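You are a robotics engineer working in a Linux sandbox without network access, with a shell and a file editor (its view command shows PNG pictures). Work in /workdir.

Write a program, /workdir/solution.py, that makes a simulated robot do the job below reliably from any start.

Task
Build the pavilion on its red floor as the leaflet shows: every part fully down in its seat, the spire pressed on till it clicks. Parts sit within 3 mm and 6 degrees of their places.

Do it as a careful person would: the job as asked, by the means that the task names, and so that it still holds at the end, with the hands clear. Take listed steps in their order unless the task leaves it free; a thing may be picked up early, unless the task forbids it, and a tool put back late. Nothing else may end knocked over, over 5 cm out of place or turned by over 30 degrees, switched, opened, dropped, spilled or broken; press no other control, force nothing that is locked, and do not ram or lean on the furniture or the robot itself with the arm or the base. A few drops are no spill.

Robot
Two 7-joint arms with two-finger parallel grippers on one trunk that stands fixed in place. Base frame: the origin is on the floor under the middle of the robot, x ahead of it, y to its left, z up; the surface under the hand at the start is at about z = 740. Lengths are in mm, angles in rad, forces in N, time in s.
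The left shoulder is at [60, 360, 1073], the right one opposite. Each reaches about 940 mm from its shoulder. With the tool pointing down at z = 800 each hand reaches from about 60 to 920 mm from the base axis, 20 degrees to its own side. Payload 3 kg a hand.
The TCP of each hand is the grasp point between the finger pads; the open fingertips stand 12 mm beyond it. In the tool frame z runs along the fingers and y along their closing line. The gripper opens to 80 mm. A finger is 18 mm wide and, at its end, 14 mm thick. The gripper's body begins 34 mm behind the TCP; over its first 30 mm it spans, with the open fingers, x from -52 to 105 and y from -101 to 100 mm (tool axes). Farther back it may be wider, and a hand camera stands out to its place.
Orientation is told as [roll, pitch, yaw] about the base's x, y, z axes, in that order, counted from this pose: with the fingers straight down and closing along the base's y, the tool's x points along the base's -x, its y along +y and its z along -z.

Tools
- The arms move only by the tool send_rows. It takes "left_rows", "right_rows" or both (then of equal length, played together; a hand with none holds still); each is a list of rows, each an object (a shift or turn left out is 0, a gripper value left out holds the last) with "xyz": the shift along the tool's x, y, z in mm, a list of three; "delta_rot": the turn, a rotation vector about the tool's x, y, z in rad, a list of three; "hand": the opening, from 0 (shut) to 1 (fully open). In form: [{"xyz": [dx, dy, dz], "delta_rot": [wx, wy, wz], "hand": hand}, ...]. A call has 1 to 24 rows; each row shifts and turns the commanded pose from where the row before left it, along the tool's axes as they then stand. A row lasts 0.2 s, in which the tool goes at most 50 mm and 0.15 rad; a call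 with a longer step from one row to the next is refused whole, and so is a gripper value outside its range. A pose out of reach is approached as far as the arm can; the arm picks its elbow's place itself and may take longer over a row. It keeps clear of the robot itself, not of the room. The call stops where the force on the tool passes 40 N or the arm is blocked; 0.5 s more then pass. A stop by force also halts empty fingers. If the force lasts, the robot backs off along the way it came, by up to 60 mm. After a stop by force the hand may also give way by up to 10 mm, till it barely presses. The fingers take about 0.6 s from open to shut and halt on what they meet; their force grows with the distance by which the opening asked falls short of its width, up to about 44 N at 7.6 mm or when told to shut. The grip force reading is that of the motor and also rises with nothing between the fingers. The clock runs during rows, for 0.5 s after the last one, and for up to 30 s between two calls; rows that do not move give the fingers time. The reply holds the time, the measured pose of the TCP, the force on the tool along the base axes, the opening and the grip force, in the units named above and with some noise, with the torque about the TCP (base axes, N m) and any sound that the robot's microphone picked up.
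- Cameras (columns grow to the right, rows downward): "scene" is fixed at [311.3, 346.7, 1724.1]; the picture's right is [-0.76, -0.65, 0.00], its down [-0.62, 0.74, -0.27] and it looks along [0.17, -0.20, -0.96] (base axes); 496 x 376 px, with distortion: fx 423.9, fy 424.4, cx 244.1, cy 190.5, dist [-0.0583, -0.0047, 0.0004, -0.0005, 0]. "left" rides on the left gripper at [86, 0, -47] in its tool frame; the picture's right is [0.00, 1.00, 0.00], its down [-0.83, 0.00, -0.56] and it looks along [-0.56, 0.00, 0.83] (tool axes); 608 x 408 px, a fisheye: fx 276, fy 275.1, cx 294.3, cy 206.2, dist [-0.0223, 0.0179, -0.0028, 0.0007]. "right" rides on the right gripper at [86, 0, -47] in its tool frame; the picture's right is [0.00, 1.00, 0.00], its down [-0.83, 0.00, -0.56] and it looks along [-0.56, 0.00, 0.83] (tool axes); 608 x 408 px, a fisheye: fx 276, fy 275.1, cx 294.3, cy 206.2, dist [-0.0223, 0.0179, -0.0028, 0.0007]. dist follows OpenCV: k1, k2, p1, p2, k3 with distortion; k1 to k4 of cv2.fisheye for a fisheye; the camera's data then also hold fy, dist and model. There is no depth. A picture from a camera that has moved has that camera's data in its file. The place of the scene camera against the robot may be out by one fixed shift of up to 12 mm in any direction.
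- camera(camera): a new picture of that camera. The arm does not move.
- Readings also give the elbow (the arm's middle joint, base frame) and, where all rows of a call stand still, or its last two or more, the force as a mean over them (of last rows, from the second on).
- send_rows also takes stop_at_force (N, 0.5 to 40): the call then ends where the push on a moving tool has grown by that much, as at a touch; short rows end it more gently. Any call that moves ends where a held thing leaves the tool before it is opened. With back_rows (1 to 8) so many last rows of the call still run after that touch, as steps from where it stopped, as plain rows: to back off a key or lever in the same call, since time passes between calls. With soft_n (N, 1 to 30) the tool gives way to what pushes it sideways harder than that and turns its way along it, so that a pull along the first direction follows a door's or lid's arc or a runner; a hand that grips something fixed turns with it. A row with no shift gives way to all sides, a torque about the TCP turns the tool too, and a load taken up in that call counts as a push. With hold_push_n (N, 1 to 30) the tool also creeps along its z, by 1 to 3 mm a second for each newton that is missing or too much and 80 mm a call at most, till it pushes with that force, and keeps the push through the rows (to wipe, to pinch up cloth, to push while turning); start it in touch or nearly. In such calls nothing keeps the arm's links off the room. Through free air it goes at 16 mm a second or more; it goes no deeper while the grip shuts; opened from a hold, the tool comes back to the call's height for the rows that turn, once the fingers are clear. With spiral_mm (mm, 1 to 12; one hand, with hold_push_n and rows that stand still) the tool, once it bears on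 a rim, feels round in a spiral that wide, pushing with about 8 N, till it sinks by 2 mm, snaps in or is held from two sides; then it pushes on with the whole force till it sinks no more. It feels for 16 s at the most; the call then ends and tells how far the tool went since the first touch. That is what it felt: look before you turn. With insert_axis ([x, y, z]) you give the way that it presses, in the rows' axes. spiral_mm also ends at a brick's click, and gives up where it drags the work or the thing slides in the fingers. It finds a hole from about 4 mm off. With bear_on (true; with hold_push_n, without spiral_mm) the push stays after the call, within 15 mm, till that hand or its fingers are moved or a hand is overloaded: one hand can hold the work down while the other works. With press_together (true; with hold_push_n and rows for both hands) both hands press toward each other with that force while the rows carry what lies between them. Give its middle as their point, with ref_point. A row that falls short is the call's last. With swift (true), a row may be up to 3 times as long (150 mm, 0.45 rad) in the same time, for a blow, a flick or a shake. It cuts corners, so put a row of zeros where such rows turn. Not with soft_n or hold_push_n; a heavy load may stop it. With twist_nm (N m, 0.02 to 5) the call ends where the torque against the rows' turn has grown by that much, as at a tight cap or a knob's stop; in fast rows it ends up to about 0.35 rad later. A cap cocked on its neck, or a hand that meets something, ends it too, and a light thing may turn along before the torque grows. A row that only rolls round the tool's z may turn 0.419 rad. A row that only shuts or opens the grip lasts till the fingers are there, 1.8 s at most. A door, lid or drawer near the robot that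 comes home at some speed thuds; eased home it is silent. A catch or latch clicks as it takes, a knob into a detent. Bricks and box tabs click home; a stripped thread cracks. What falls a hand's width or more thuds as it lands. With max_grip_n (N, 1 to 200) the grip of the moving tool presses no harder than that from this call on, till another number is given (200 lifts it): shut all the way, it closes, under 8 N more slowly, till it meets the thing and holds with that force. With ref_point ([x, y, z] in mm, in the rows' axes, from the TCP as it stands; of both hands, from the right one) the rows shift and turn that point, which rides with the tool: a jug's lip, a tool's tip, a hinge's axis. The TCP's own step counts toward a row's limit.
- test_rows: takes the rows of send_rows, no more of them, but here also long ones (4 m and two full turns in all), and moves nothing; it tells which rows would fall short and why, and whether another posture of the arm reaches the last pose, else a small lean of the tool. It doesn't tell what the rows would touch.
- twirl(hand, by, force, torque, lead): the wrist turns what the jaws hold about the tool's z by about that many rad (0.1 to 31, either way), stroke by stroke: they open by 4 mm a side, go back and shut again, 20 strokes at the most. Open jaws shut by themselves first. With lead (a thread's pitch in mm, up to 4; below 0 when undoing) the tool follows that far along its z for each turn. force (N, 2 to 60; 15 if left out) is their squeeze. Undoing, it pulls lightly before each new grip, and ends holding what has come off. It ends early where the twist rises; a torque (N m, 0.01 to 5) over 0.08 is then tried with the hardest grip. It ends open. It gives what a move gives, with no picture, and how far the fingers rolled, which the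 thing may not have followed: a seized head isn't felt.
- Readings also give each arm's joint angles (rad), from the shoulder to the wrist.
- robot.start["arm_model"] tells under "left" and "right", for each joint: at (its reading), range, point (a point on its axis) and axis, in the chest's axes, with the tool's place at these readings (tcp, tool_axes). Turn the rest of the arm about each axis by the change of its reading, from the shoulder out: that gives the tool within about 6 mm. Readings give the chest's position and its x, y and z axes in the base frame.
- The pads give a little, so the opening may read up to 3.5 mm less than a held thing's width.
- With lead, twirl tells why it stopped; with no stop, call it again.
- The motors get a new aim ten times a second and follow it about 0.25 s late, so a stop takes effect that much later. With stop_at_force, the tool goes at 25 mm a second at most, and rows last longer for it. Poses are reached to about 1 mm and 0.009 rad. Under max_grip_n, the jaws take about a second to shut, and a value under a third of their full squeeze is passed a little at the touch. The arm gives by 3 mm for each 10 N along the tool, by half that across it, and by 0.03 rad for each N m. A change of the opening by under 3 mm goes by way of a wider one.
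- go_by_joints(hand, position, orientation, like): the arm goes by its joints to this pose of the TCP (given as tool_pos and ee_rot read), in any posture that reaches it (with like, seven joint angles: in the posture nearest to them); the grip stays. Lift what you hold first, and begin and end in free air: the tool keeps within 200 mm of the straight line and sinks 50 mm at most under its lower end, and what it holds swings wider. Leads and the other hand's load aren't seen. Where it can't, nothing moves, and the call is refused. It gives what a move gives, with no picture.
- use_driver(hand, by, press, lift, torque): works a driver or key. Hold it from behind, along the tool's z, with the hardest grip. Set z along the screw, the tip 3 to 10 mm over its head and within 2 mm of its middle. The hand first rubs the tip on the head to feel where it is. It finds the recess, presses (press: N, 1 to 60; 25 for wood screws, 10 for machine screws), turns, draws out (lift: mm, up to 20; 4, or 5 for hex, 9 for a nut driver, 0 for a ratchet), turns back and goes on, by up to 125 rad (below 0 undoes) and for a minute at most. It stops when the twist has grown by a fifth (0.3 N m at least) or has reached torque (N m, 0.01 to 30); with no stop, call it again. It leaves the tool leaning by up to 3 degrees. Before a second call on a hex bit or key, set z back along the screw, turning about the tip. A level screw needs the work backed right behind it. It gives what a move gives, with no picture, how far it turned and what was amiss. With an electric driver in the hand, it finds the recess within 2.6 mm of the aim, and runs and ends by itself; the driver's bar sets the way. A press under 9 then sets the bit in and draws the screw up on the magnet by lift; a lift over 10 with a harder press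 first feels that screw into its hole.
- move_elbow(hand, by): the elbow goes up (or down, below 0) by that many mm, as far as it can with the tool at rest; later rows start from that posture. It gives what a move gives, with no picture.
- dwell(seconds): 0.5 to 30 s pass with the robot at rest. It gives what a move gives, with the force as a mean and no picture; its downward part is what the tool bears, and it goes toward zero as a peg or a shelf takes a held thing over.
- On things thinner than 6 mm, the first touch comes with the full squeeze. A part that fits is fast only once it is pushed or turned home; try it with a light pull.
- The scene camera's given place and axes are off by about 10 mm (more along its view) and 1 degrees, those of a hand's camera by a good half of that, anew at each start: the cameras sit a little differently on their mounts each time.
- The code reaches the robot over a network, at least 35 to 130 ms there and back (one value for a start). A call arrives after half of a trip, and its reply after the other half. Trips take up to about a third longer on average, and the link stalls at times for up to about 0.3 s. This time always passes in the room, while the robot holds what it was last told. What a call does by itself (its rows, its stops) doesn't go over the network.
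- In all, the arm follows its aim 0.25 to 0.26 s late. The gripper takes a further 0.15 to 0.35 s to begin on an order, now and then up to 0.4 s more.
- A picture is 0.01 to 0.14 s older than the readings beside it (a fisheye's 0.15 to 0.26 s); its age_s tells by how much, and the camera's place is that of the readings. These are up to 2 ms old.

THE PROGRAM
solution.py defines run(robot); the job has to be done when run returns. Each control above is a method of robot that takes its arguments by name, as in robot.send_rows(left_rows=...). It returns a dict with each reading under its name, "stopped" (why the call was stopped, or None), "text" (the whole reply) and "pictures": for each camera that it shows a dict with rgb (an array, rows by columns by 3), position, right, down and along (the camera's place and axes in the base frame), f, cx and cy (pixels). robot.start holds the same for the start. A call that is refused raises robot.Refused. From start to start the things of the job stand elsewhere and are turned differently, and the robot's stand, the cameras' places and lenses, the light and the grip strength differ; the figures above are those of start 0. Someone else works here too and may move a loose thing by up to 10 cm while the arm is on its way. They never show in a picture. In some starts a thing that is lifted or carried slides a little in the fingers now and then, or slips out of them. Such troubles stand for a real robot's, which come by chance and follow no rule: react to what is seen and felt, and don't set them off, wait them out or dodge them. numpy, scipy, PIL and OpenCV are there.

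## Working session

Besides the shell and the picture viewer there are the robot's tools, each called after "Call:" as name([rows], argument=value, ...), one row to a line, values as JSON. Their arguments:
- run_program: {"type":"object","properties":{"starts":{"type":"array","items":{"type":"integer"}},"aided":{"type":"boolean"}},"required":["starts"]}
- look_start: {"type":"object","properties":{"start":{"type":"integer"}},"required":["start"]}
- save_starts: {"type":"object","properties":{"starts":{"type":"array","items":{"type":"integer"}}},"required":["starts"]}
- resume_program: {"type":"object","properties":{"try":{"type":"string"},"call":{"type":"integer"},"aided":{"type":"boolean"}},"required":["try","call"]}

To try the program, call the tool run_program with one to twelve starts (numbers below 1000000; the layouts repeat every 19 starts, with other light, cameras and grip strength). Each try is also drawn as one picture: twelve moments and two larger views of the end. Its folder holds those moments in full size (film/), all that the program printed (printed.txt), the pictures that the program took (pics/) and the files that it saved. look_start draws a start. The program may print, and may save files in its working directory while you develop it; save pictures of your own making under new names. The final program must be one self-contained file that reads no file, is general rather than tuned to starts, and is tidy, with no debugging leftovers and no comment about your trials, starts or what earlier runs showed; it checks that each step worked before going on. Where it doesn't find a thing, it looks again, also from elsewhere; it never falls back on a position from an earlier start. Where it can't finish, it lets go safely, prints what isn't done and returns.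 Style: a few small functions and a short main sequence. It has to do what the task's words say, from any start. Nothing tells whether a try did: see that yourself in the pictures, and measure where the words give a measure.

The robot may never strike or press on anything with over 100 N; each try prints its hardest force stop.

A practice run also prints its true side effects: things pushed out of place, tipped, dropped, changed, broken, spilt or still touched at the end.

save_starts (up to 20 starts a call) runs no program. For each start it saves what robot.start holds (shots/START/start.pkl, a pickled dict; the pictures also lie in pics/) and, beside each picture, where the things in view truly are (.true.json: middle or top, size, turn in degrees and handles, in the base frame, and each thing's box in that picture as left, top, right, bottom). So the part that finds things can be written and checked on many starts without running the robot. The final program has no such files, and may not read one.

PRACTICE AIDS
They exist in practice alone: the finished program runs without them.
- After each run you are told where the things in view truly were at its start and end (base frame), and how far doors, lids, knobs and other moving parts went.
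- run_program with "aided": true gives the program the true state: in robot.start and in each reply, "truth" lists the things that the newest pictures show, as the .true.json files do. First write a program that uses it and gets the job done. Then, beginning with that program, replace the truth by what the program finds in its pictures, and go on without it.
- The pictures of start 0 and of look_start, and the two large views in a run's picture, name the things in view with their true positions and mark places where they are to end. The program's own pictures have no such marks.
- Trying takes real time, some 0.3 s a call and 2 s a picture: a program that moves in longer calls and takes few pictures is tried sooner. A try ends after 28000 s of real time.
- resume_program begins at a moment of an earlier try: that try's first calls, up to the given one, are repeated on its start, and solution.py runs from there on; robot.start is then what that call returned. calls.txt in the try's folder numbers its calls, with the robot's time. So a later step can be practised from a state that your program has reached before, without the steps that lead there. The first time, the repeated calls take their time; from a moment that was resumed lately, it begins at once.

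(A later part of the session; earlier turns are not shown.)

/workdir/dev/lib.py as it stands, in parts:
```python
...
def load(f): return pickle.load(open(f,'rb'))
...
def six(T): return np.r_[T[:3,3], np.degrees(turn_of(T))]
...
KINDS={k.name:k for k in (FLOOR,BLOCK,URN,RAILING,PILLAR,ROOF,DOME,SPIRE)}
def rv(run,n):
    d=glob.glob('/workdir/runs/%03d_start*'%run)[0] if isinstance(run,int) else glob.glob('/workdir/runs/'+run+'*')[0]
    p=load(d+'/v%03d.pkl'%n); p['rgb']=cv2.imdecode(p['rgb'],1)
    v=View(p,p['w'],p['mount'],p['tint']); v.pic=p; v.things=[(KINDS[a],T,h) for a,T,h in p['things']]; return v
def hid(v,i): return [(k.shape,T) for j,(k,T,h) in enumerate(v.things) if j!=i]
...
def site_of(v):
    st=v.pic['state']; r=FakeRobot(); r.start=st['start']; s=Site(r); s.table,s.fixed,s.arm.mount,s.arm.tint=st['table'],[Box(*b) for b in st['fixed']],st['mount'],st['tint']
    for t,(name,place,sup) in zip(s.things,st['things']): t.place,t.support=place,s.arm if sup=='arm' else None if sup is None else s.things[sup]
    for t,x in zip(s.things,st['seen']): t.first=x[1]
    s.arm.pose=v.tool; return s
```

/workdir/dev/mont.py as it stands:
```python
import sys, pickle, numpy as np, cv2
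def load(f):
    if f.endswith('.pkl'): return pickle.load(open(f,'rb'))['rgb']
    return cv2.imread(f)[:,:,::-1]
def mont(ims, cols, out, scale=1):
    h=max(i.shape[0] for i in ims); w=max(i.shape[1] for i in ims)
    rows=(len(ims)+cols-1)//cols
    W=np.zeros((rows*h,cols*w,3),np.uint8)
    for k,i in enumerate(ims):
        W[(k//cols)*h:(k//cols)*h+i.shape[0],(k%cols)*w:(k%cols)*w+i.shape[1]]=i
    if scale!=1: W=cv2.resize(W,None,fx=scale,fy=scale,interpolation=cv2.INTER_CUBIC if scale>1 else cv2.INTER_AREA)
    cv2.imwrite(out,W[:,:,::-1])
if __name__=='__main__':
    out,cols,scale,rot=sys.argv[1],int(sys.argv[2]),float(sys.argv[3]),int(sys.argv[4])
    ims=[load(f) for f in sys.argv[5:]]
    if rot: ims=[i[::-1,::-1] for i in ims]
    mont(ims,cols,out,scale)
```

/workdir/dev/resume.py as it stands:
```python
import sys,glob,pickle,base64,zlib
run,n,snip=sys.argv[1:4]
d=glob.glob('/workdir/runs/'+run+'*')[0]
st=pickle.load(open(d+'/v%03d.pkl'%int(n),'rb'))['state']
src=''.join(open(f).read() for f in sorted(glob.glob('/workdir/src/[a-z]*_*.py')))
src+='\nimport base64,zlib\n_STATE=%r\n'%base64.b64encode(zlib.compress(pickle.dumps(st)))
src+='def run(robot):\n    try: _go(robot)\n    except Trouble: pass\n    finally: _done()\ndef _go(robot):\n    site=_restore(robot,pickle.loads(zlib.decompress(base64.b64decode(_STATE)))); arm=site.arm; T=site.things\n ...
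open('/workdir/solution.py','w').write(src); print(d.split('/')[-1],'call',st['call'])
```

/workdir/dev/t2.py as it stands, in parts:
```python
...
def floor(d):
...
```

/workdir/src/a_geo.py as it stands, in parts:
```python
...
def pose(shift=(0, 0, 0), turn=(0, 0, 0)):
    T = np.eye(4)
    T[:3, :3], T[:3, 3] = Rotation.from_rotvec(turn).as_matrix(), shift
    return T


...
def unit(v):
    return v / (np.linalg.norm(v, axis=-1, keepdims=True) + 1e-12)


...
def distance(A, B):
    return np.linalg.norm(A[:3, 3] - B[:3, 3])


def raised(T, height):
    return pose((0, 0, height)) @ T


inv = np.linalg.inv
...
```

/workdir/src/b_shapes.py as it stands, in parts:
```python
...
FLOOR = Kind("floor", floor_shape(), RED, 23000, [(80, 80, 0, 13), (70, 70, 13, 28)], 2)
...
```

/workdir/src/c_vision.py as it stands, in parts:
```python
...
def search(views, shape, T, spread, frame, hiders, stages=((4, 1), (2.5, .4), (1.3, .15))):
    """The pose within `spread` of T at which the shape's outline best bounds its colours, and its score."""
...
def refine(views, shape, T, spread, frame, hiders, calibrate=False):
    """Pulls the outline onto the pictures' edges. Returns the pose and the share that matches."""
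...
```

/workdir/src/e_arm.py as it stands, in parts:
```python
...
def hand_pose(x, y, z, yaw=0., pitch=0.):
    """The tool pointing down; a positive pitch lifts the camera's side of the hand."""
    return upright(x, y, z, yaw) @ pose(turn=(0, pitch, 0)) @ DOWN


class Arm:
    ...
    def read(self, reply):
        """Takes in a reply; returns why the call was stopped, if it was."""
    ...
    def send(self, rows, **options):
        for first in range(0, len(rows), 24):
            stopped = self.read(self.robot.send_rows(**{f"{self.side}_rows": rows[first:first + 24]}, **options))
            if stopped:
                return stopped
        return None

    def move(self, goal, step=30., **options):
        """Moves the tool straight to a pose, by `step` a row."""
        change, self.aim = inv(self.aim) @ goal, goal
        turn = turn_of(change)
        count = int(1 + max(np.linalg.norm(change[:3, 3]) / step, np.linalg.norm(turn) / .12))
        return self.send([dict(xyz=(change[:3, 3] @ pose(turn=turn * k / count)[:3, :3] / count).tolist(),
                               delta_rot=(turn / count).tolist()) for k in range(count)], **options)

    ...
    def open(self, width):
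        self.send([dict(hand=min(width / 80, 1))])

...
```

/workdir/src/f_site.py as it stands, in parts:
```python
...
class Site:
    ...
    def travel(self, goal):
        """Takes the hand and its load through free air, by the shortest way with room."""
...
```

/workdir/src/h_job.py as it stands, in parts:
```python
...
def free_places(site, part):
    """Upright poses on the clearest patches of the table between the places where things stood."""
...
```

View /tmp/v/a.png

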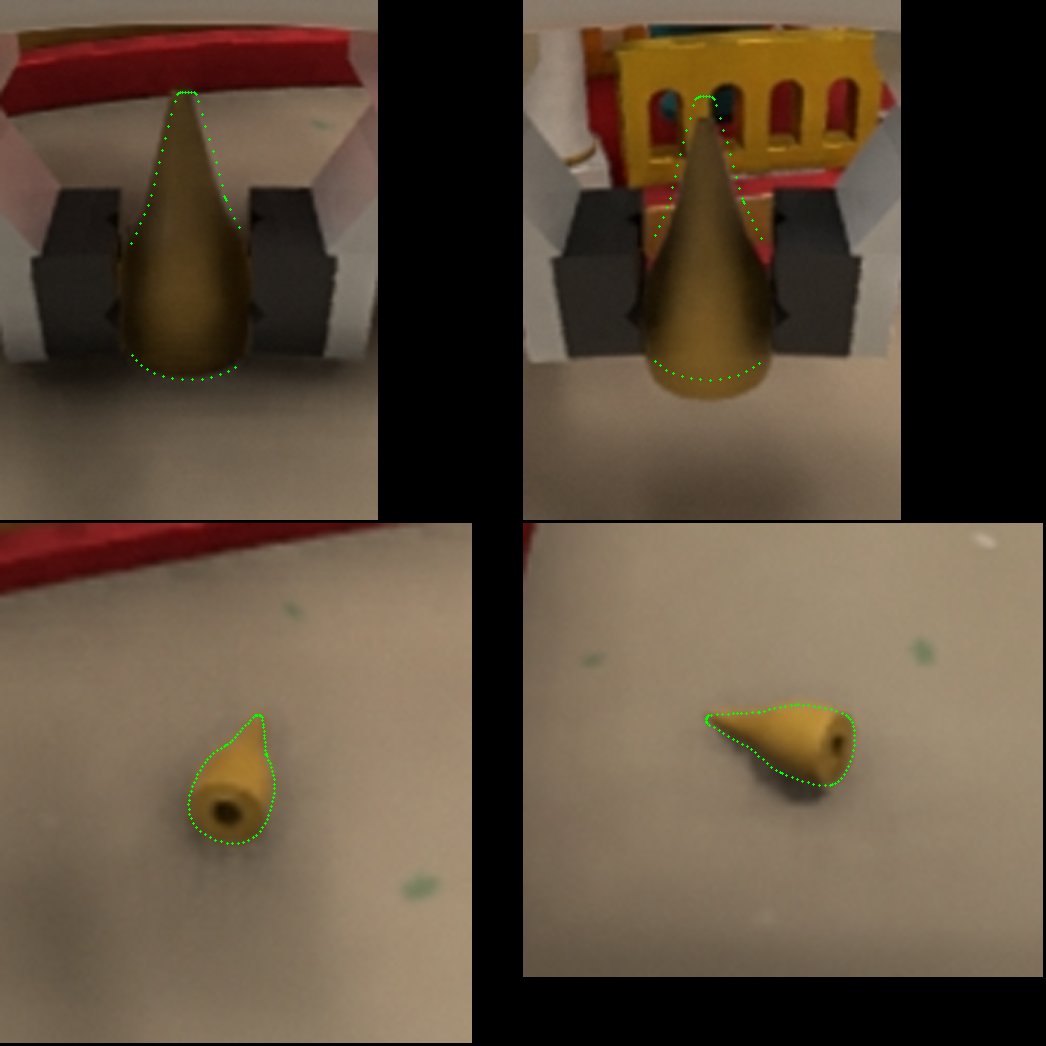

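```bash
cd /workdir && cat > dev/sum.py <<'EOF'
import sys,glob,re
for pat in sys.argv[1:]:
  for d in sorted(glob.glob('/workdir/runs/'+pat+'*')):
    try: L=open(d+'/log.txt').read().split('\n')
    except: continue
    out=[]; cur=None
    for l in L:
        w=l.split()
        if len(w)<2: continue
        if w[1]=='GRIP': cur=dict(n=w[2][:2],p=0,s=[],t=[],z=''); out.append(cur)
        elif cur is None:
            if w[1]=='TROUBLE': out.append(dict(n='!'+' '.join(w[2:]),p=0,s=[],t=[],z=''))
        elif w[1]=='PROBE': cur['p']+=1
        elif 'SLID' in l: cur['s'].append(','.join(re.search(r'SLID \[(.*?)\]',l)[1].split()))
        elif w[1]=='TROUBLE': cur['t'].append(' '.join(w[2:]))
        elif w[1]=='misfit': cur['z']=w[3]
    print(d.split('/')[-1], ' '.join('%s%d'%(c['n'],c['p'])+('z'+c['z'] if c['p'] and abs(float(c['z']))>1.5 else '')+''.join('[%s]'%s for s in c['s'])+''.join('<%s>'%t for t in c['t']) for c in out))
EOF
python3 dev/sum.py 024; awk '/GRIP pillar/{f++} f==2' runs/024_start51/log.txt | cut -c1-150; grep mount runs/024*/log.txt
```

```text
024_start25 ur1 ra0 ra1 ra1 pi1 pi3[1.,0.,3.9] pi1 pi1 ro0<the roof slipped out of the fingers> ro1 do1 sp0[0.4,-0.,3.7]<the arm was stopped on its way> sp0<the hand has no room for the spire> sp0<the hand has no room for the spire> sp0<the hand has no room for the spire> sp0<the hand has no room for the spire> sp0<the hand has no room for the spire><the spire and what follows it are not in place>
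024_start46 ur1 ra0 ra2[0.3,0.,-0.9] ra1z1.9[0.8,0.1,-1.5] pi2[1.6,-0.1,-0.4] pi1[1.4,0.1,-0.5] pi4[1.3,-0.7,-0.4] pi1[1.5,-0.2,-0.6] ro1 do1 sp2
024_start51 ur1 ur0 ra0 ra2z1.6[0.9,-0.3,-1.1] ra1z1.8[1.3,-0.3,-1.1] pi1[1.7,-0.3,-0.6] pi2[1.6,-0.6,-0.5] pi1[1.8,-0.9,-0.5] pi1[1.4,-0.3,-0.5] ro1 do1 sp1
024_start55 ur1 ra1 ra1 pi1 pi2 pi1 pi1 ro1 do1 sp1
 340 GRIP pillar 0.1 at [576.  372.3 747.2] tilt 0 h [ 0.  0. 97.] yaw,pitch [48.1  0.   0. ]
 345   swing [482.7 257.5 978. ] err 0.6
 349   swing [576.  372.3 978. ] err 0.7
 350   swing [576.  372.3 935.2] err 0.8
 350   v58 spot pillar 0.66 d [-1.   0.7  0.   0.   0.   0.4] [575.  372.9 747.2]
 353   v59 spot pillar 0.80 d [ 0.2  0.2  0.   0.   0.  -0.1] [575.2 373.2 747.2]
 357   v60 spot pillar 0.79 d [0.5 0.8 0.  0.  0.  1.1] [575.7 373.9 747.2]
 362   closed 17.3 [ 0.6 -0.1 -0.1]
 362   v61 spot pillar 0.77 d [-0.7  0.2  0.   0.   0.   0.8] [575.  374.1 747.2]
 366   v62 held pillar
 368   swing [ 576.3  372.4 1033.7] err 0.4
 370   swing [ 515.8  159.5 1033.7] err 0.6
 372   swing [515.8 159.5 913.9] err 0.4
 372   v63 held pillar SLID [ 1.6 -0.6 -0.5] [0.3 0.4 0.3]
 372   v63 spot floor 0.63 d [-0.3 -0.9  0.   0.   0.  -0.2] [548.7 224.3 738.7]
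 372   misfit 0.91 35.7 0.014 [ 0.8 -0.5]
 376   v64 held pillar
 376   v64 spot floor 0.69 d [ 0.3  0.4  0.   0.   0.  -0.1] [548.9 224.7 738.7]
 376   misfit 0.77 10.9 0.013 [0.8 0.1]
 378   v65 held pillar
 378   v65 spot floor 0.71 d [-0.1 -0.2  0.   0.   0.  -0. ] [548.8 224.5 738.7]
 378   misfit 0.94 0.8 0.013 [-0.6  0.7]
 382   PROBE F [-0.9 -0.7  4.8] [-0.1 -0.5 -2.2]
 383   v66 held pillar
 383   v66 spot floor 0.72 d [0.  0.1 0.  0.  0.  0.2] [548.8 224.6 738.7]
 383   misfit 0.22 0.1 0.014 [ 0.2 -0.1]
 387   PROBE F [-0.2 -0.4 -0.3] [-0.5  0.1  0.4]
 389   REPLY the force on the tool changed by a [] F [-0.1  0.  -0.5] w 17.3
 389   misfit 0.94 1.0 0.012 [ 0.3 -0.9]
 392   v67 spot pillar 0.63 d [ 0.3  0.3  0.   0.   0.  -2.6] [515.2 159.6 751.7]
runs/024_start25/log.txt:  38 mount 8 0.94 [630.0 170.9 738.6|0.0 0.0 88.2] [-1.5 0.0 -9.1|-0.0 0.0 0.1]
runs/024_start46/log.txt:  41 mount 8 0.91 [548.7 228.0 739.1|0.0 0.0 86.7] [3.3 7.7 1.3|0.0 0.4 0.4]
runs/024_start51/log.txt:  39 mount 8 0.91 [555.3 234.9 738.7|0.0 0.0 107.5] [-3.7 5.5 1.2|-0.1 -0.4 0.1]
runs/024_start55/log.txt:  38 mount 8 0.94 [671.6 247.5 739.8|0.0 0.0 22.3] [4.3 -1.7 -8.8|-0.3 0.2 -0.0]
```

```bash
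cd /workdir && cat > /tmp/snip.py <<'EOF'
for t in T: t.first=t.pose
P=free_places(site,T[5])
for k in (-1,-13):
    p=P[k]
    arm.open(0); site.travel(hand_pose(*p[:2,3],site.table+60))
    arm.move(raised(arm.aim,-42),8,stop_at_force=3)
    for f in (2,4):
        r=arm.move(raised(arm.aim,-12),.7,stop_at_force=f)
        print('touch',f,p[:2,3],site.table,arm.pose[2,3]-12,arm.force,bool(r))
        arm.send([{}]*3); print('   ',arm.pose[2,3]-12,arm.force)
        arm.move(raised(arm.aim,5),5)
    arm.move(raised(arm.aim,100))
EOF
python3 dev/resume.py 024_start51 9 /tmp/snip.py; python3 -c "
import json;d=json.load(open('/workdir/shots/13/pics/000_scene.true.json')) if 0 else None
import glob;f=glob.glob('/workdir/shots/13/**/*scene*.true.json',recursive=True)[0];print(open(f).read()[:900])"; grep -h " mount " runs/02[014]*/log.txt | cut -c1-100
```

```text
024_start51 call 22
{"time_s": 0.0, "things": [{"name": "pavilion floor", "centre": [556.0, 235.0, 754.0], "size": [160.0, 160.0, 28.0], "yaw": -72.0, "tilt": 0, "foot_top_z": [740.0, 768.0], "box": [207, 142, 263, 197]}, {"name": "foam pillar", "centre": [570.0, 464.0, 811.0], "size": [24.0, 24.0, 126.0], "yaw": -91.0, "tilt": 0, "foot_top_z": [748.0, 874.0], "box": [146, 124, 165, 145]}, {"name": "foam pillar", "centre": [568.0, 392.0, 811.0], "size": [24.0, 24.0, 126.0], "yaw": -91.0, "tilt": 0, "foot_top_z": [748.0, 874.0], "box": [173, 132, 189, 152]}, {"name": "foam pillar", "centre": [680.0, 462.0, 811.0], "size": [24.0, 24.0, 126.0], "yaw": -91.0, "tilt": 0, "foot_top_z": [748.0, 874.0], "box": [162, 86, 178, 110]}, {"name": "foam pillar", "centre": [678.0, 390.0, 811.0], "size": [24.0, 24.0, 126.0], "yaw": -91.0, "tilt": 0, "foot_top_z": [748.0, 874.0], "box": [188, 94, 202, 118]}, {"name": "foam r
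  38 mount 8 0.94 [694.3 171.5 738.7|0.0 0.0 92.6] [-3.3 -5.2 1.0|-0.1 -0.3 0.1]
  40 mount 8 0.94 [445.2 219.0 738.6|0.0 0.0 167.2] [-1.9 -3.3 12.9|0.6 0.0 0.1]
  41 mount 8 0.94 [710.7 162.0 739.3|0.0 0.0 77.7] [2.1 -1.8 7.4|0.2 0.2 -0.7]
  35 mount 8 0.94 [630.0 170.9 738.8|0.0 0.0 88.1] [-1.8 0.1 -9.2|-0.0 0.0 0.2]
  41 mount 8 0.92 [548.6 227.8 738.9|0.0 0.0 86.8] [2.2 -2.7 -7.7|-0.2 -0.3 0.8]
  39 mount 8 0.93 [555.6 234.7 739.4|0.0 0.0 107.6] [-3.1 -3.2 -6.5|-0.0 -0.1 -0.1]
  40 mount 8 0.94 [672.2 246.7 738.4|0.0 0.0 22.3] [0.9 -0.7 -10.4|-0.3 0.1 0.1]
  38 mount 8 0.94 [630.0 170.9 738.6|0.0 0.0 88.2] [-1.5 0.0 -9.1|-0.0 0.0 0.1]
  41 mount 8 0.91 [548.7 228.0 739.1|0.0 0.0 86.7] [3.3 7.7 1.3|0.0 0.4 0.4]
  39 mount 8 0.91 [555.3 234.9 738.7|0.0 0.0 107.5] [-3.7 5.5 1.2|-0.1 -0.4 0.1]
  38 mount 8 0.94 [671.6 247.5 739.8|0.0 0.0 22.3] [4.3 -1.7 -8.8|-0.3 0.2 -0.0]
```

Call:
resume_program(try="024_start51", call=22)

```text
start 51: the program ran to its end; ended at 103 s after 22 calls; force stops 0; side effects: none; picture: runs/025_start51/film.png
truly, at the start (base frame, mm): pavilion floor middle [556.0, 235.0, 754.0], turned -72.0 degrees; foam pillar middle [570.0, 464.0, 811.0], turned -91.0 degrees; foam pillar middle [568.0, 392.0, 811.0], turned -91.0 degrees; foam pillar middle [680.0, 462.0, 811.0], turned -91.0 degrees; foam pillar middle [678.0, 390.0, 811.0], turned -91.0 degrees; foam railing middle [485.0, 466.0, 776.0], turned -91.0 degrees; foam railing middle [483.0, 394.0, 776.0], turned -91.0 degrees; flower urn middle [346.0, 51.0, 776.0], turned 168.0 degrees; pavilion roof middle [483.0, -61.0, 763.0], turned -82.0 degrees; onion dome middle [391.0, 162.0, 770.0], turned -32.0 degrees; spire middle [617.0, -34.0, 758.0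], turned 156.0 degrees; drying block middle [569.0, 428.0, 751.0], turned -91.0 degrees; foam ladybird middle [457.0, -285.0, 749.0], turned -90.0 degrees; leaf pair middle [372.0, -300.0, 746.0], turned -96.0 degrees; large petal ring middle [602.0, -290.0, 745.0], turned -82.0 degrees
truly, at the end (base frame, mm): pavilion floor middle [556.0, 235.0, 754.0], turned -72.0 degrees; foam pillar middle [570.0, 464.0, 811.0], turned -91.0 degrees; foam pillar middle [568.0, 392.0, 811.0], turned -91.0 degrees; foam pillar middle [680.0, 462.0, 811.0], turned -91.0 degrees; foam pillar middle [678.0, 390.0, 811.0], turned -91.0 degrees; foam railing middle [485.0, 466.0, 776.0], turned -91.0 degrees; foam railing middle [483.0, 394.0, 776.0], turned -91.0 degrees; flower urn middle [346.0, 51.0, 776.0], turned 168.0 degrees; pavilion roof middle [483.0, -61.0, 763.0], turned -82.0 degrees; onion dome middle [391.0, 162.0, 770.0], turned -32.0 degrees; spire middle [617.0, -34.0, 758.0], turned 156.0 degrees; leaflet middle [875.0, 235.0, 873.0], turned -91.0 degrees; drying block middle [569.0, 428.0, 751.0], turned -91.0 degrees; clock stalk middle [455.0, -500.0, 787.0], turned -90.0 degrees; seed disc middle [457.0, -375.0, 746.0], turned -90.0 degrees; leaf pair middle [372.0, -300.0, 746.0], turned -96.0 degrees
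touch 2 [616.2 -33.6] 738.6608487105304 776.3 [-0.1  0.3  0.1] True
    776.4 [0.5 0.  0.9]
touch 4 [616.2 -33.6] 738.6608487105304 776.4 [0.3 0.4 0.1] True
    776.4 [0.  0.1 0. ]
touch 2 [585.7 100.7] 738.6608487105304 740.4 [ 0.   0.5 -0.6] True
    740.4 [-0.3  0.4 -1.1]
touch 4 [585.7 100.7] 738.6608487105304 740.2 [0.3 0.7 0.5] True
    740.2 [-0.6  0.4  0.8]
END 103.3 44
```

```bash
cd /workdir && cat > dev/t25.py <<'EOF'
exec(open('/workdir/dev/lib.py').read())
import re
TRUE=dict(urn=740,railing=748,pillar=748,roof=740,dome=740,spire=740)
for run in sys.argv[1:]:
    L=open(glob.glob('/workdir/runs/'+run+'*')[0]+'/log.txt').read().split('\n')
    V=[rv(run,n) for n in range(1,9)]; v9=rv(run,9); s=site_of(v9)
    for v in V: v.rgb=v.pic['rgb']/(255*np.float32(s.arm.tint))
    mounts={'free':s.arm.mount}; tables={'free':s.table}
    for v in V: v.mount=s.arm.mount
    F=s.floor.pose.copy(); F[2,3]=740
    for _ in range(3): F,fit=refine(V,FLOOR.shape,F,[20,20,0,0,0,.1],F,(),calibrate=True)
    mounts['740']=V[0].mount
    print(run,'table %.1f'%s.table,'mount',six(s.arm.mount),'-> 740: fit %.2f'%fit,six(V[0].mount),F[:2,3]-s.floor.pose[:2,3])
    groups=[]; 
    for l in L:
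        w=l.split()
        if len(w)>2 and w[1]=='GRIP': groups.append((w[2],[]))
        elif groups and len(w)>3 and w[2]=='spot' and w[3]==groups[-1][0] and len(groups[-1][1])<3: groups[-1][1].append(int(w[1][1:]))
    for key,M in mounts.items():
        out=[]
        for name,ns in groups:
            if len(ns)<3: continue
            W=[rv(run,n) for n in ns]
            i=min((j for j,t in enumerate(W[2].things) if t[0].name==name),key=lambda j:distance(W[2].things[j][1],W[2].tool))
            T=W[2].things[i][1]
            if T[2,3]>750: continue
            for v in W: v.mount=M
            for _ in range(2): T,fit=refine(W,KINDS[name].shape,T,[3,3,3,0,0,.03*(KINDS[name].turns>0)],T,hid(W[2],i))
            out.append('%s%+.1f(%.2f)'%(name[:2],T[2,3]-TRUE[name],fit))
        print('   ',key.ljust(4),' '.join(out))
EOF
(python3 dev/t25.py 024_start51 024_start46 021_start19 021_start36 > /tmp/a.txt & python3 dev/t25.py 024_start55 024_start25 021_start24 021_start27 > /tmp/b.txt; wait); cat /tmp/a.txt /tmp/b.txt
```

```text
024_start51 table 738.7 mount [-3.71  5.52  1.17 -0.14 -0.44  0.07] -> 740: fit 0.91 [-3.72  6.45  0.04 -0.08 -0.45  0.07] [ 0.15 -0.22]
    free ur-0.8(0.85) ra+0.1(0.96) ra-0.0(0.94) ra+0.2(0.87) pi-0.1(0.80) pi+0.1(0.83) pi+0.2(0.79) pi-0.1(0.81) ro-0.9(0.96) do-0.9(0.85) sp-0.4(0.96)
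    740  ur+0.7(0.85) ra+1.5(0.96) ra+1.4(0.93) ra+1.6(0.87) pi+1.3(0.79) pi+1.5(0.82) pi+1.6(0.79) pi+1.3(0.81) ro+0.5(0.96) do+0.2(0.85) sp+1.0(0.96)
024_start46 table 739.1 mount [3.27 7.65 1.34 0.03 0.36 0.37] -> 740: fit 0.91 [3.26 8.28 0.58 0.06 0.35 0.37] [-0.01 -0.08]
    free ur-0.4(0.84) ra+0.7(1.00) ra+0.0(0.97) ra+0.1(0.95) pi+0.4(0.82) pi+0.4(0.81) pi+0.3(0.78) pi+0.3(0.77) ro-0.6(0.95) do-0.5(0.82) sp+0.2(0.94)
    740  ur+0.6(0.83) ra+1.6(1.00) ra+1.0(0.97) ra+1.0(0.95) pi+1.4(0.82) pi+1.3(0.81) pi+1.2(0.78) pi+1.3(0.77) ro+0.3(0.95) do+0.3(0.82) sp+1.1(0.94)
021_start19 table 738.6 mount [-1.91 -3.32 12.93  0.58  0.03  0.05] -> 740: fit 0.93 [-1.91 -2.37 11.79  0.64  0.02  0.04] [0.03 0.02]
    free ur-1.2(0.85) ra-0.1(0.94) ra-0.3(0.97) ra-0.4(0.97) pi-0.6(0.88) pi-0.6(0.88) pi-0.6(0.87) pi-0.6(0.86) ro-1.1(0.97) do-1.0(0.90) sp-1.4(1.00)
    740  ur+0.3(0.85) ra+1.4(0.94) ra+1.1(0.97) ra+1.0(0.97) pi+0.9(0.89) pi+0.9(0.87) pi+0.9(0.87) pi+0.9(0.85) ro+0.3(0.96) do+0.1(0.90) sp+0.0(1.00)
021_start36 table 738.4 mount [  0.9   -0.66 -10.45  -0.34   0.09   0.12] -> 740: fit 0.94 [  0.89   0.41 -11.85  -0.29   0.08   0.13] [-0.06 -0.  ]
    free ur-1.8(0.87) ra-0.6(0.98) ra-0.8(0.98) pi-1.0(0.83) pi-1.2(0.78) pi-1.0(0.86) pi-1.0(0.80) ro-2.2(0.94) do-1.9(0.84)
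    740  ur-0.0(0.87) ra+1.1(0.98) ra+0.9(0.98) pi+0.7(0.83) pi+0.6(0.78) pi+0.8(0.86) pi+0.7(0.80) ro-0.6(0.96) do-0.5(0.83)
024_start55 table 739.8 mount [ 4.26 -1.68 -8.8  -0.31  0.15 -0.04] -> 740: fit 0.94 [ 4.26 -1.57 -8.95 -0.3   0.15 -0.04] [ 0.02 -0.01]
    free ur+0.2(0.85) ra+1.3(0.89) ra+0.9(0.99) pi+0.8(0.87) pi+0.9(0.83) pi+0.6(0.86) pi+0.9(0.85) ro-0.1(0.97) do-0.2(0.84) sp-0.9(0.98)
    740  ur+0.4(0.85) ra+1.5(0.89) ra+1.0(0.99) pi+1.0(0.87) pi+1.1(0.83) pi+0.8(0.86) pi+1.1(0.85) ro+0.0(0.97) do-0.1(0.84) sp-0.7(0.98)
024_start25 table 738.6 mount [-1.5   0.04 -9.07 -0.01  0.01  0.13] -> 740: fit 0.94 [ -1.55   0.99 -10.31   0.04   0.01   0.13] [ 0.03 -0.1 ]
    free ur-1.6(0.90) ra-0.3(0.94) ra-0.3(0.93) ra-0.0(0.96) pi-0.8(0.81) pi-0.8(0.84) pi-0.5(0.86) pi-0.6(0.84) ro-1.3(0.96) ro-1.5(0.95) do-1.2(0.84) sp-1.0(0.98)
    740  ur-0.0(0.90) ra+1.2(0.93) ra+1.1(0.92) ra+1.4(0.96) pi+0.7(0.81) pi+0.7(0.84) pi+1.0(0.86) pi+0.9(0.83) ro+0.2(0.96) ro-0.1(0.95) do+0.1(0.84) sp+0.6(0.98)
021_start24 table 739.3 mount [ 2.1  -1.76  7.41  0.2   0.25 -0.67] -> 740: fit 0.94 [ 2.1  -1.33  6.83  0.22  0.25 -0.67] [ 0.22 -0.07]
    free ur-0.2(0.88) ra+0.7(0.95) ra+0.7(0.96) ra+1.0(0.94) pi+0.5(0.89) pi+0.5(0.87) pi+0.4(0.89) pi+0.2(0.85) ro-0.3(0.94) do-0.6(0.83) sp-0.1(0.98)
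    740  ur+0.5(0.88) ra+1.4(0.95) ra+1.4(0.96) ra+1.7(0.95) pi+1.2(0.89) pi+1.2(0.87) pi+1.1(0.89) pi+0.9(0.84) ro+0.4(0.93) do-0.0(0.83) sp+0.6(0.98)
021_start27 table 738.9 mount [ 2.22 -2.69 -7.73 -0.19 -0.27  0.82] -> 740: fit 0.92 [ 2.19 -1.98 -8.66 -0.15 -0.28  0.82] [ 0.1  -0.06]
    free ur-1.2(0.86) ra-0.0(1.00) ra+0.1(0.99) ra+0.2(0.96) pi-0.0(0.85) pi-0.2(0.85) pi-0.3(0.85) pi-0.1(0.86) ro-0.9(0.94) do-0.9(0.87)
    740  ur-0.1(0.86) ra+1.1(1.00) ra+1.2(0.99) ra+1.3(0.96) pi+1.1(0.85) pi+1.0(0.85) pi+0.9(0.85) pi+1.1(0.86) ro+0.1(0.94) do+0.0(0.87)
```

```bash
cd /workdir && cat > dev/t26.py <<'EOF'
exec(open('/workdir/dev/lib.py').read())
import re,json,collections
TRUE=dict(urn=740,railing=748,pillar=748,roof=740,dome=740,spire=740)
R=collections.defaultdict(list)
for run in sys.argv[1:]:
    L=open(glob.glob('/workdir/runs/'+run+'*')[0]+'/log.txt').read().split('\n')
    lay=int(run.split('start')[1])%19
    tr={}
    for f in glob.glob('/workdir/shots/%d/**/*.true.json'%lay,recursive=True):
        for t in json.load(open(f))['things']: tr[t['name'],tuple(t['centre'])]=np.array(t['centre'][:2])
    drag=any('ROOM [(' in l and 'block' in l for l in L)
    V=[rv(run,n) for n in range(1,9)]; v9=rv(run,9); s=site_of(v9)
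    for v in V: v.rgb=v.pic['rgb']/(255*np.float32(s.arm.tint)); v.mount=s.arm.mount
    F=s.floor.pose.copy(); F[2,3]=740
    for _ in range(3): F,fit=refine(V,FLOOR.shape,F,[20,20,0,0,0,.1],F,(),calibrate=True)
    M=V[0].mount
    groups=[]
    for l in L:
        w=l.split()
        if len(w)>2 and w[1]=='GRIP': groups.append((w[2],[],[]))
        elif groups and len(w)>3 and w[2]=='spot' and w[3]==groups[-1][0] and len(groups[-1][1])<4: groups[-1][1].append(int(w[1][1:]))
        elif groups and len(w)>3 and w[2]=='held' and 'SLID' not in l[:0]: groups[-1][2].append(int(w[1][1:]))
    for name,ns,hs in groups:
        if len(ns)<4 or len(hs)<4: continue
        W=[rv(run,n) for n in ns]; K=KINDS[name]
        i=min((j for j,t in enumerate(W[3].things) if t[0].name==name),key=lambda j:distance(W[3].things[j][1],W[3].tool))
        T0=W[3].things[i][1].copy(); true=min(tr.values(),key=lambda c:np.linalg.norm(c-T0[:2,3]))
        if np.linalg.norm(true-T0[:2,3])>2.5 or (drag and name in('railing','pillar')): continue
        X=unit(W[3].tool[:2,:2].T); row=[]
        for v in W: v.mount=M
        for dz in (0,1):
            for v in (W[0],W[2],W[3]):
                T=T0.copy(); T[2,3]=TRUE[name]+dz
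                T,fit=refine([v],K.shape,T,[3,3,0,0,0,.03*(K.turns>0)],T,hid(v,i)); row.append((X@(T[:2,3]-true))[0])
                if v is W[3] and dz==0: P=inv(v.tool)@T; f0=fit
        row.append((X@(T[:2,3]-true))[1])
        d=[]
        for n in hs[:4]:
            v=rv(run,n); v.mount=M; T=v.tool@P
            T2,f=refine([v],K.shape,T,(2,.5,2,.004,.05,.01),v.tool,hid(v,i)); _,u=refine([v],K.shape,T,(.12,.5,.12,.004,.001,.01),v.tool,hid(v,i))
            d.append(np.r_[(inv(v.tool)@T2-P)[[0,2],3],f-u])
        R[name].append(np.r_[row,np.median(d,0)])
pickle.dump(dict(R),open('/tmp/R%s.pkl'%sys.argv[1],'wb'))
EOF
(python3 dev/t26.py 024_start51 024_start46 021_start19 021_start36 020_start3 & python3 dev/t26.py 024_start55 024_start25 021_start24 021_start27 021_start25; wait); python3 - <<'EOF'
import pickle,numpy as np
np.set_printoptions(precision=2,suppress=True,linewidth=200)
A,B=(pickle.load(open('/tmp/R%s.pkl'%k,'rb')) for k in('024_start51','024_start55'))
print('x err z=true: far, open, closed | z+1: far, open, closed | y | inhand dx dz gain')
for k in A:
    M=np.array(A[k]+B.get(k,[])); print(k.ljust(8),len(M),np.median(M,0),'\n            sd',M.std(0))
EOF
```

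```text
Traceback (most recent call last):
  File "/workdir/dev/t26.py", line 12, in <module>
    V=[rv(run,n) for n in range(1,9)]; v9=rv(run,9); s=site_of(v9)
                                                       ~~~~~~~^^^^
  File "<string>", line 71, in site_of
TypeError: 'NoneType' object is not subscriptable
Traceback (most recent call last):
  File "<stdin>", line 3, in <module>
  File "<stdin>", line 3, in <genexpr>
FileNotFoundError: [Errno 2] No such file or directory: '/tmp/R024_start51.pkl'
```

```bash
cd /workdir && python3 dev/t26.py 024_start51 024_start46 021_start19 021_start36; cat > /tmp/r.py <<'EOF'
import pickle,numpy as np
np.set_printoptions(precision=2,suppress=True,linewidth=200)
A,B=(pickle.load(open('/tmp/R%s.pkl'%k,'rb')) for k in('024_start51','024_start55'))
print('x err z=true: far, open, closed | z+1: far, open, closed | y | inhand dx dz gain')
for k in set(A)|set(B):
    M=np.array(A.get(k,[])+B.get(k,[])); print(k.ljust(8),len(M),np.median(M,0),'\n            sd',M.std(0))
EOF
python3 /tmp/r.py
```

```text
x err z=true: far, open, closed | z+1: far, open, closed | y | inhand dx dz gain
urn      9 [-0.08 -0.24 -0.32  0.36  0.72  0.69 -0.12  0.16 -0.07  0.  ] 
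            sd [0.29 0.22 0.31 0.29 0.25 0.27 0.54 0.26 0.22 0.01]
railing  6 [-0.34 -0.29 -0.34  0.08  0.31  0.23 -0.86  1.01 -1.29  0.07] 
            sd [0.6  0.66 0.43 0.58 0.39 0.54 0.64 0.4  0.26 0.02]
spire    5 [-0.2  -1.13 -1.38  0.37  0.33  0.29 -0.1   0.3  -0.32  0.  ] 
            sd [0.25 0.83 0.4  0.29 0.7  0.3  0.56 0.29 0.16 0.02]
dome     9 [-0.72 -0.78 -0.89 -0.47 -0.42 -0.47  0.16  0.22 -0.12  0.01] 
            sd [0.27 0.32 0.28 0.28 0.3  0.3  0.52 0.28 0.1  0.01]
roof     9 [ 0.11 -0.03 -0.02  0.63  0.3   0.28 -0.19  0.02 -0.43  0.  ] 
            sd [0.55 0.49 0.48 0.56 0.51 0.52 0.79 0.12 0.31 0.01]
pillar   12 [-0.08 -1.12 -0.97  0.57  0.5   0.55 -0.72  1.39 -0.61  0.08] 
            sd [0.53 0.62 0.58 0.5  0.51 0.48 0.46 0.45 0.24 0.05]
```

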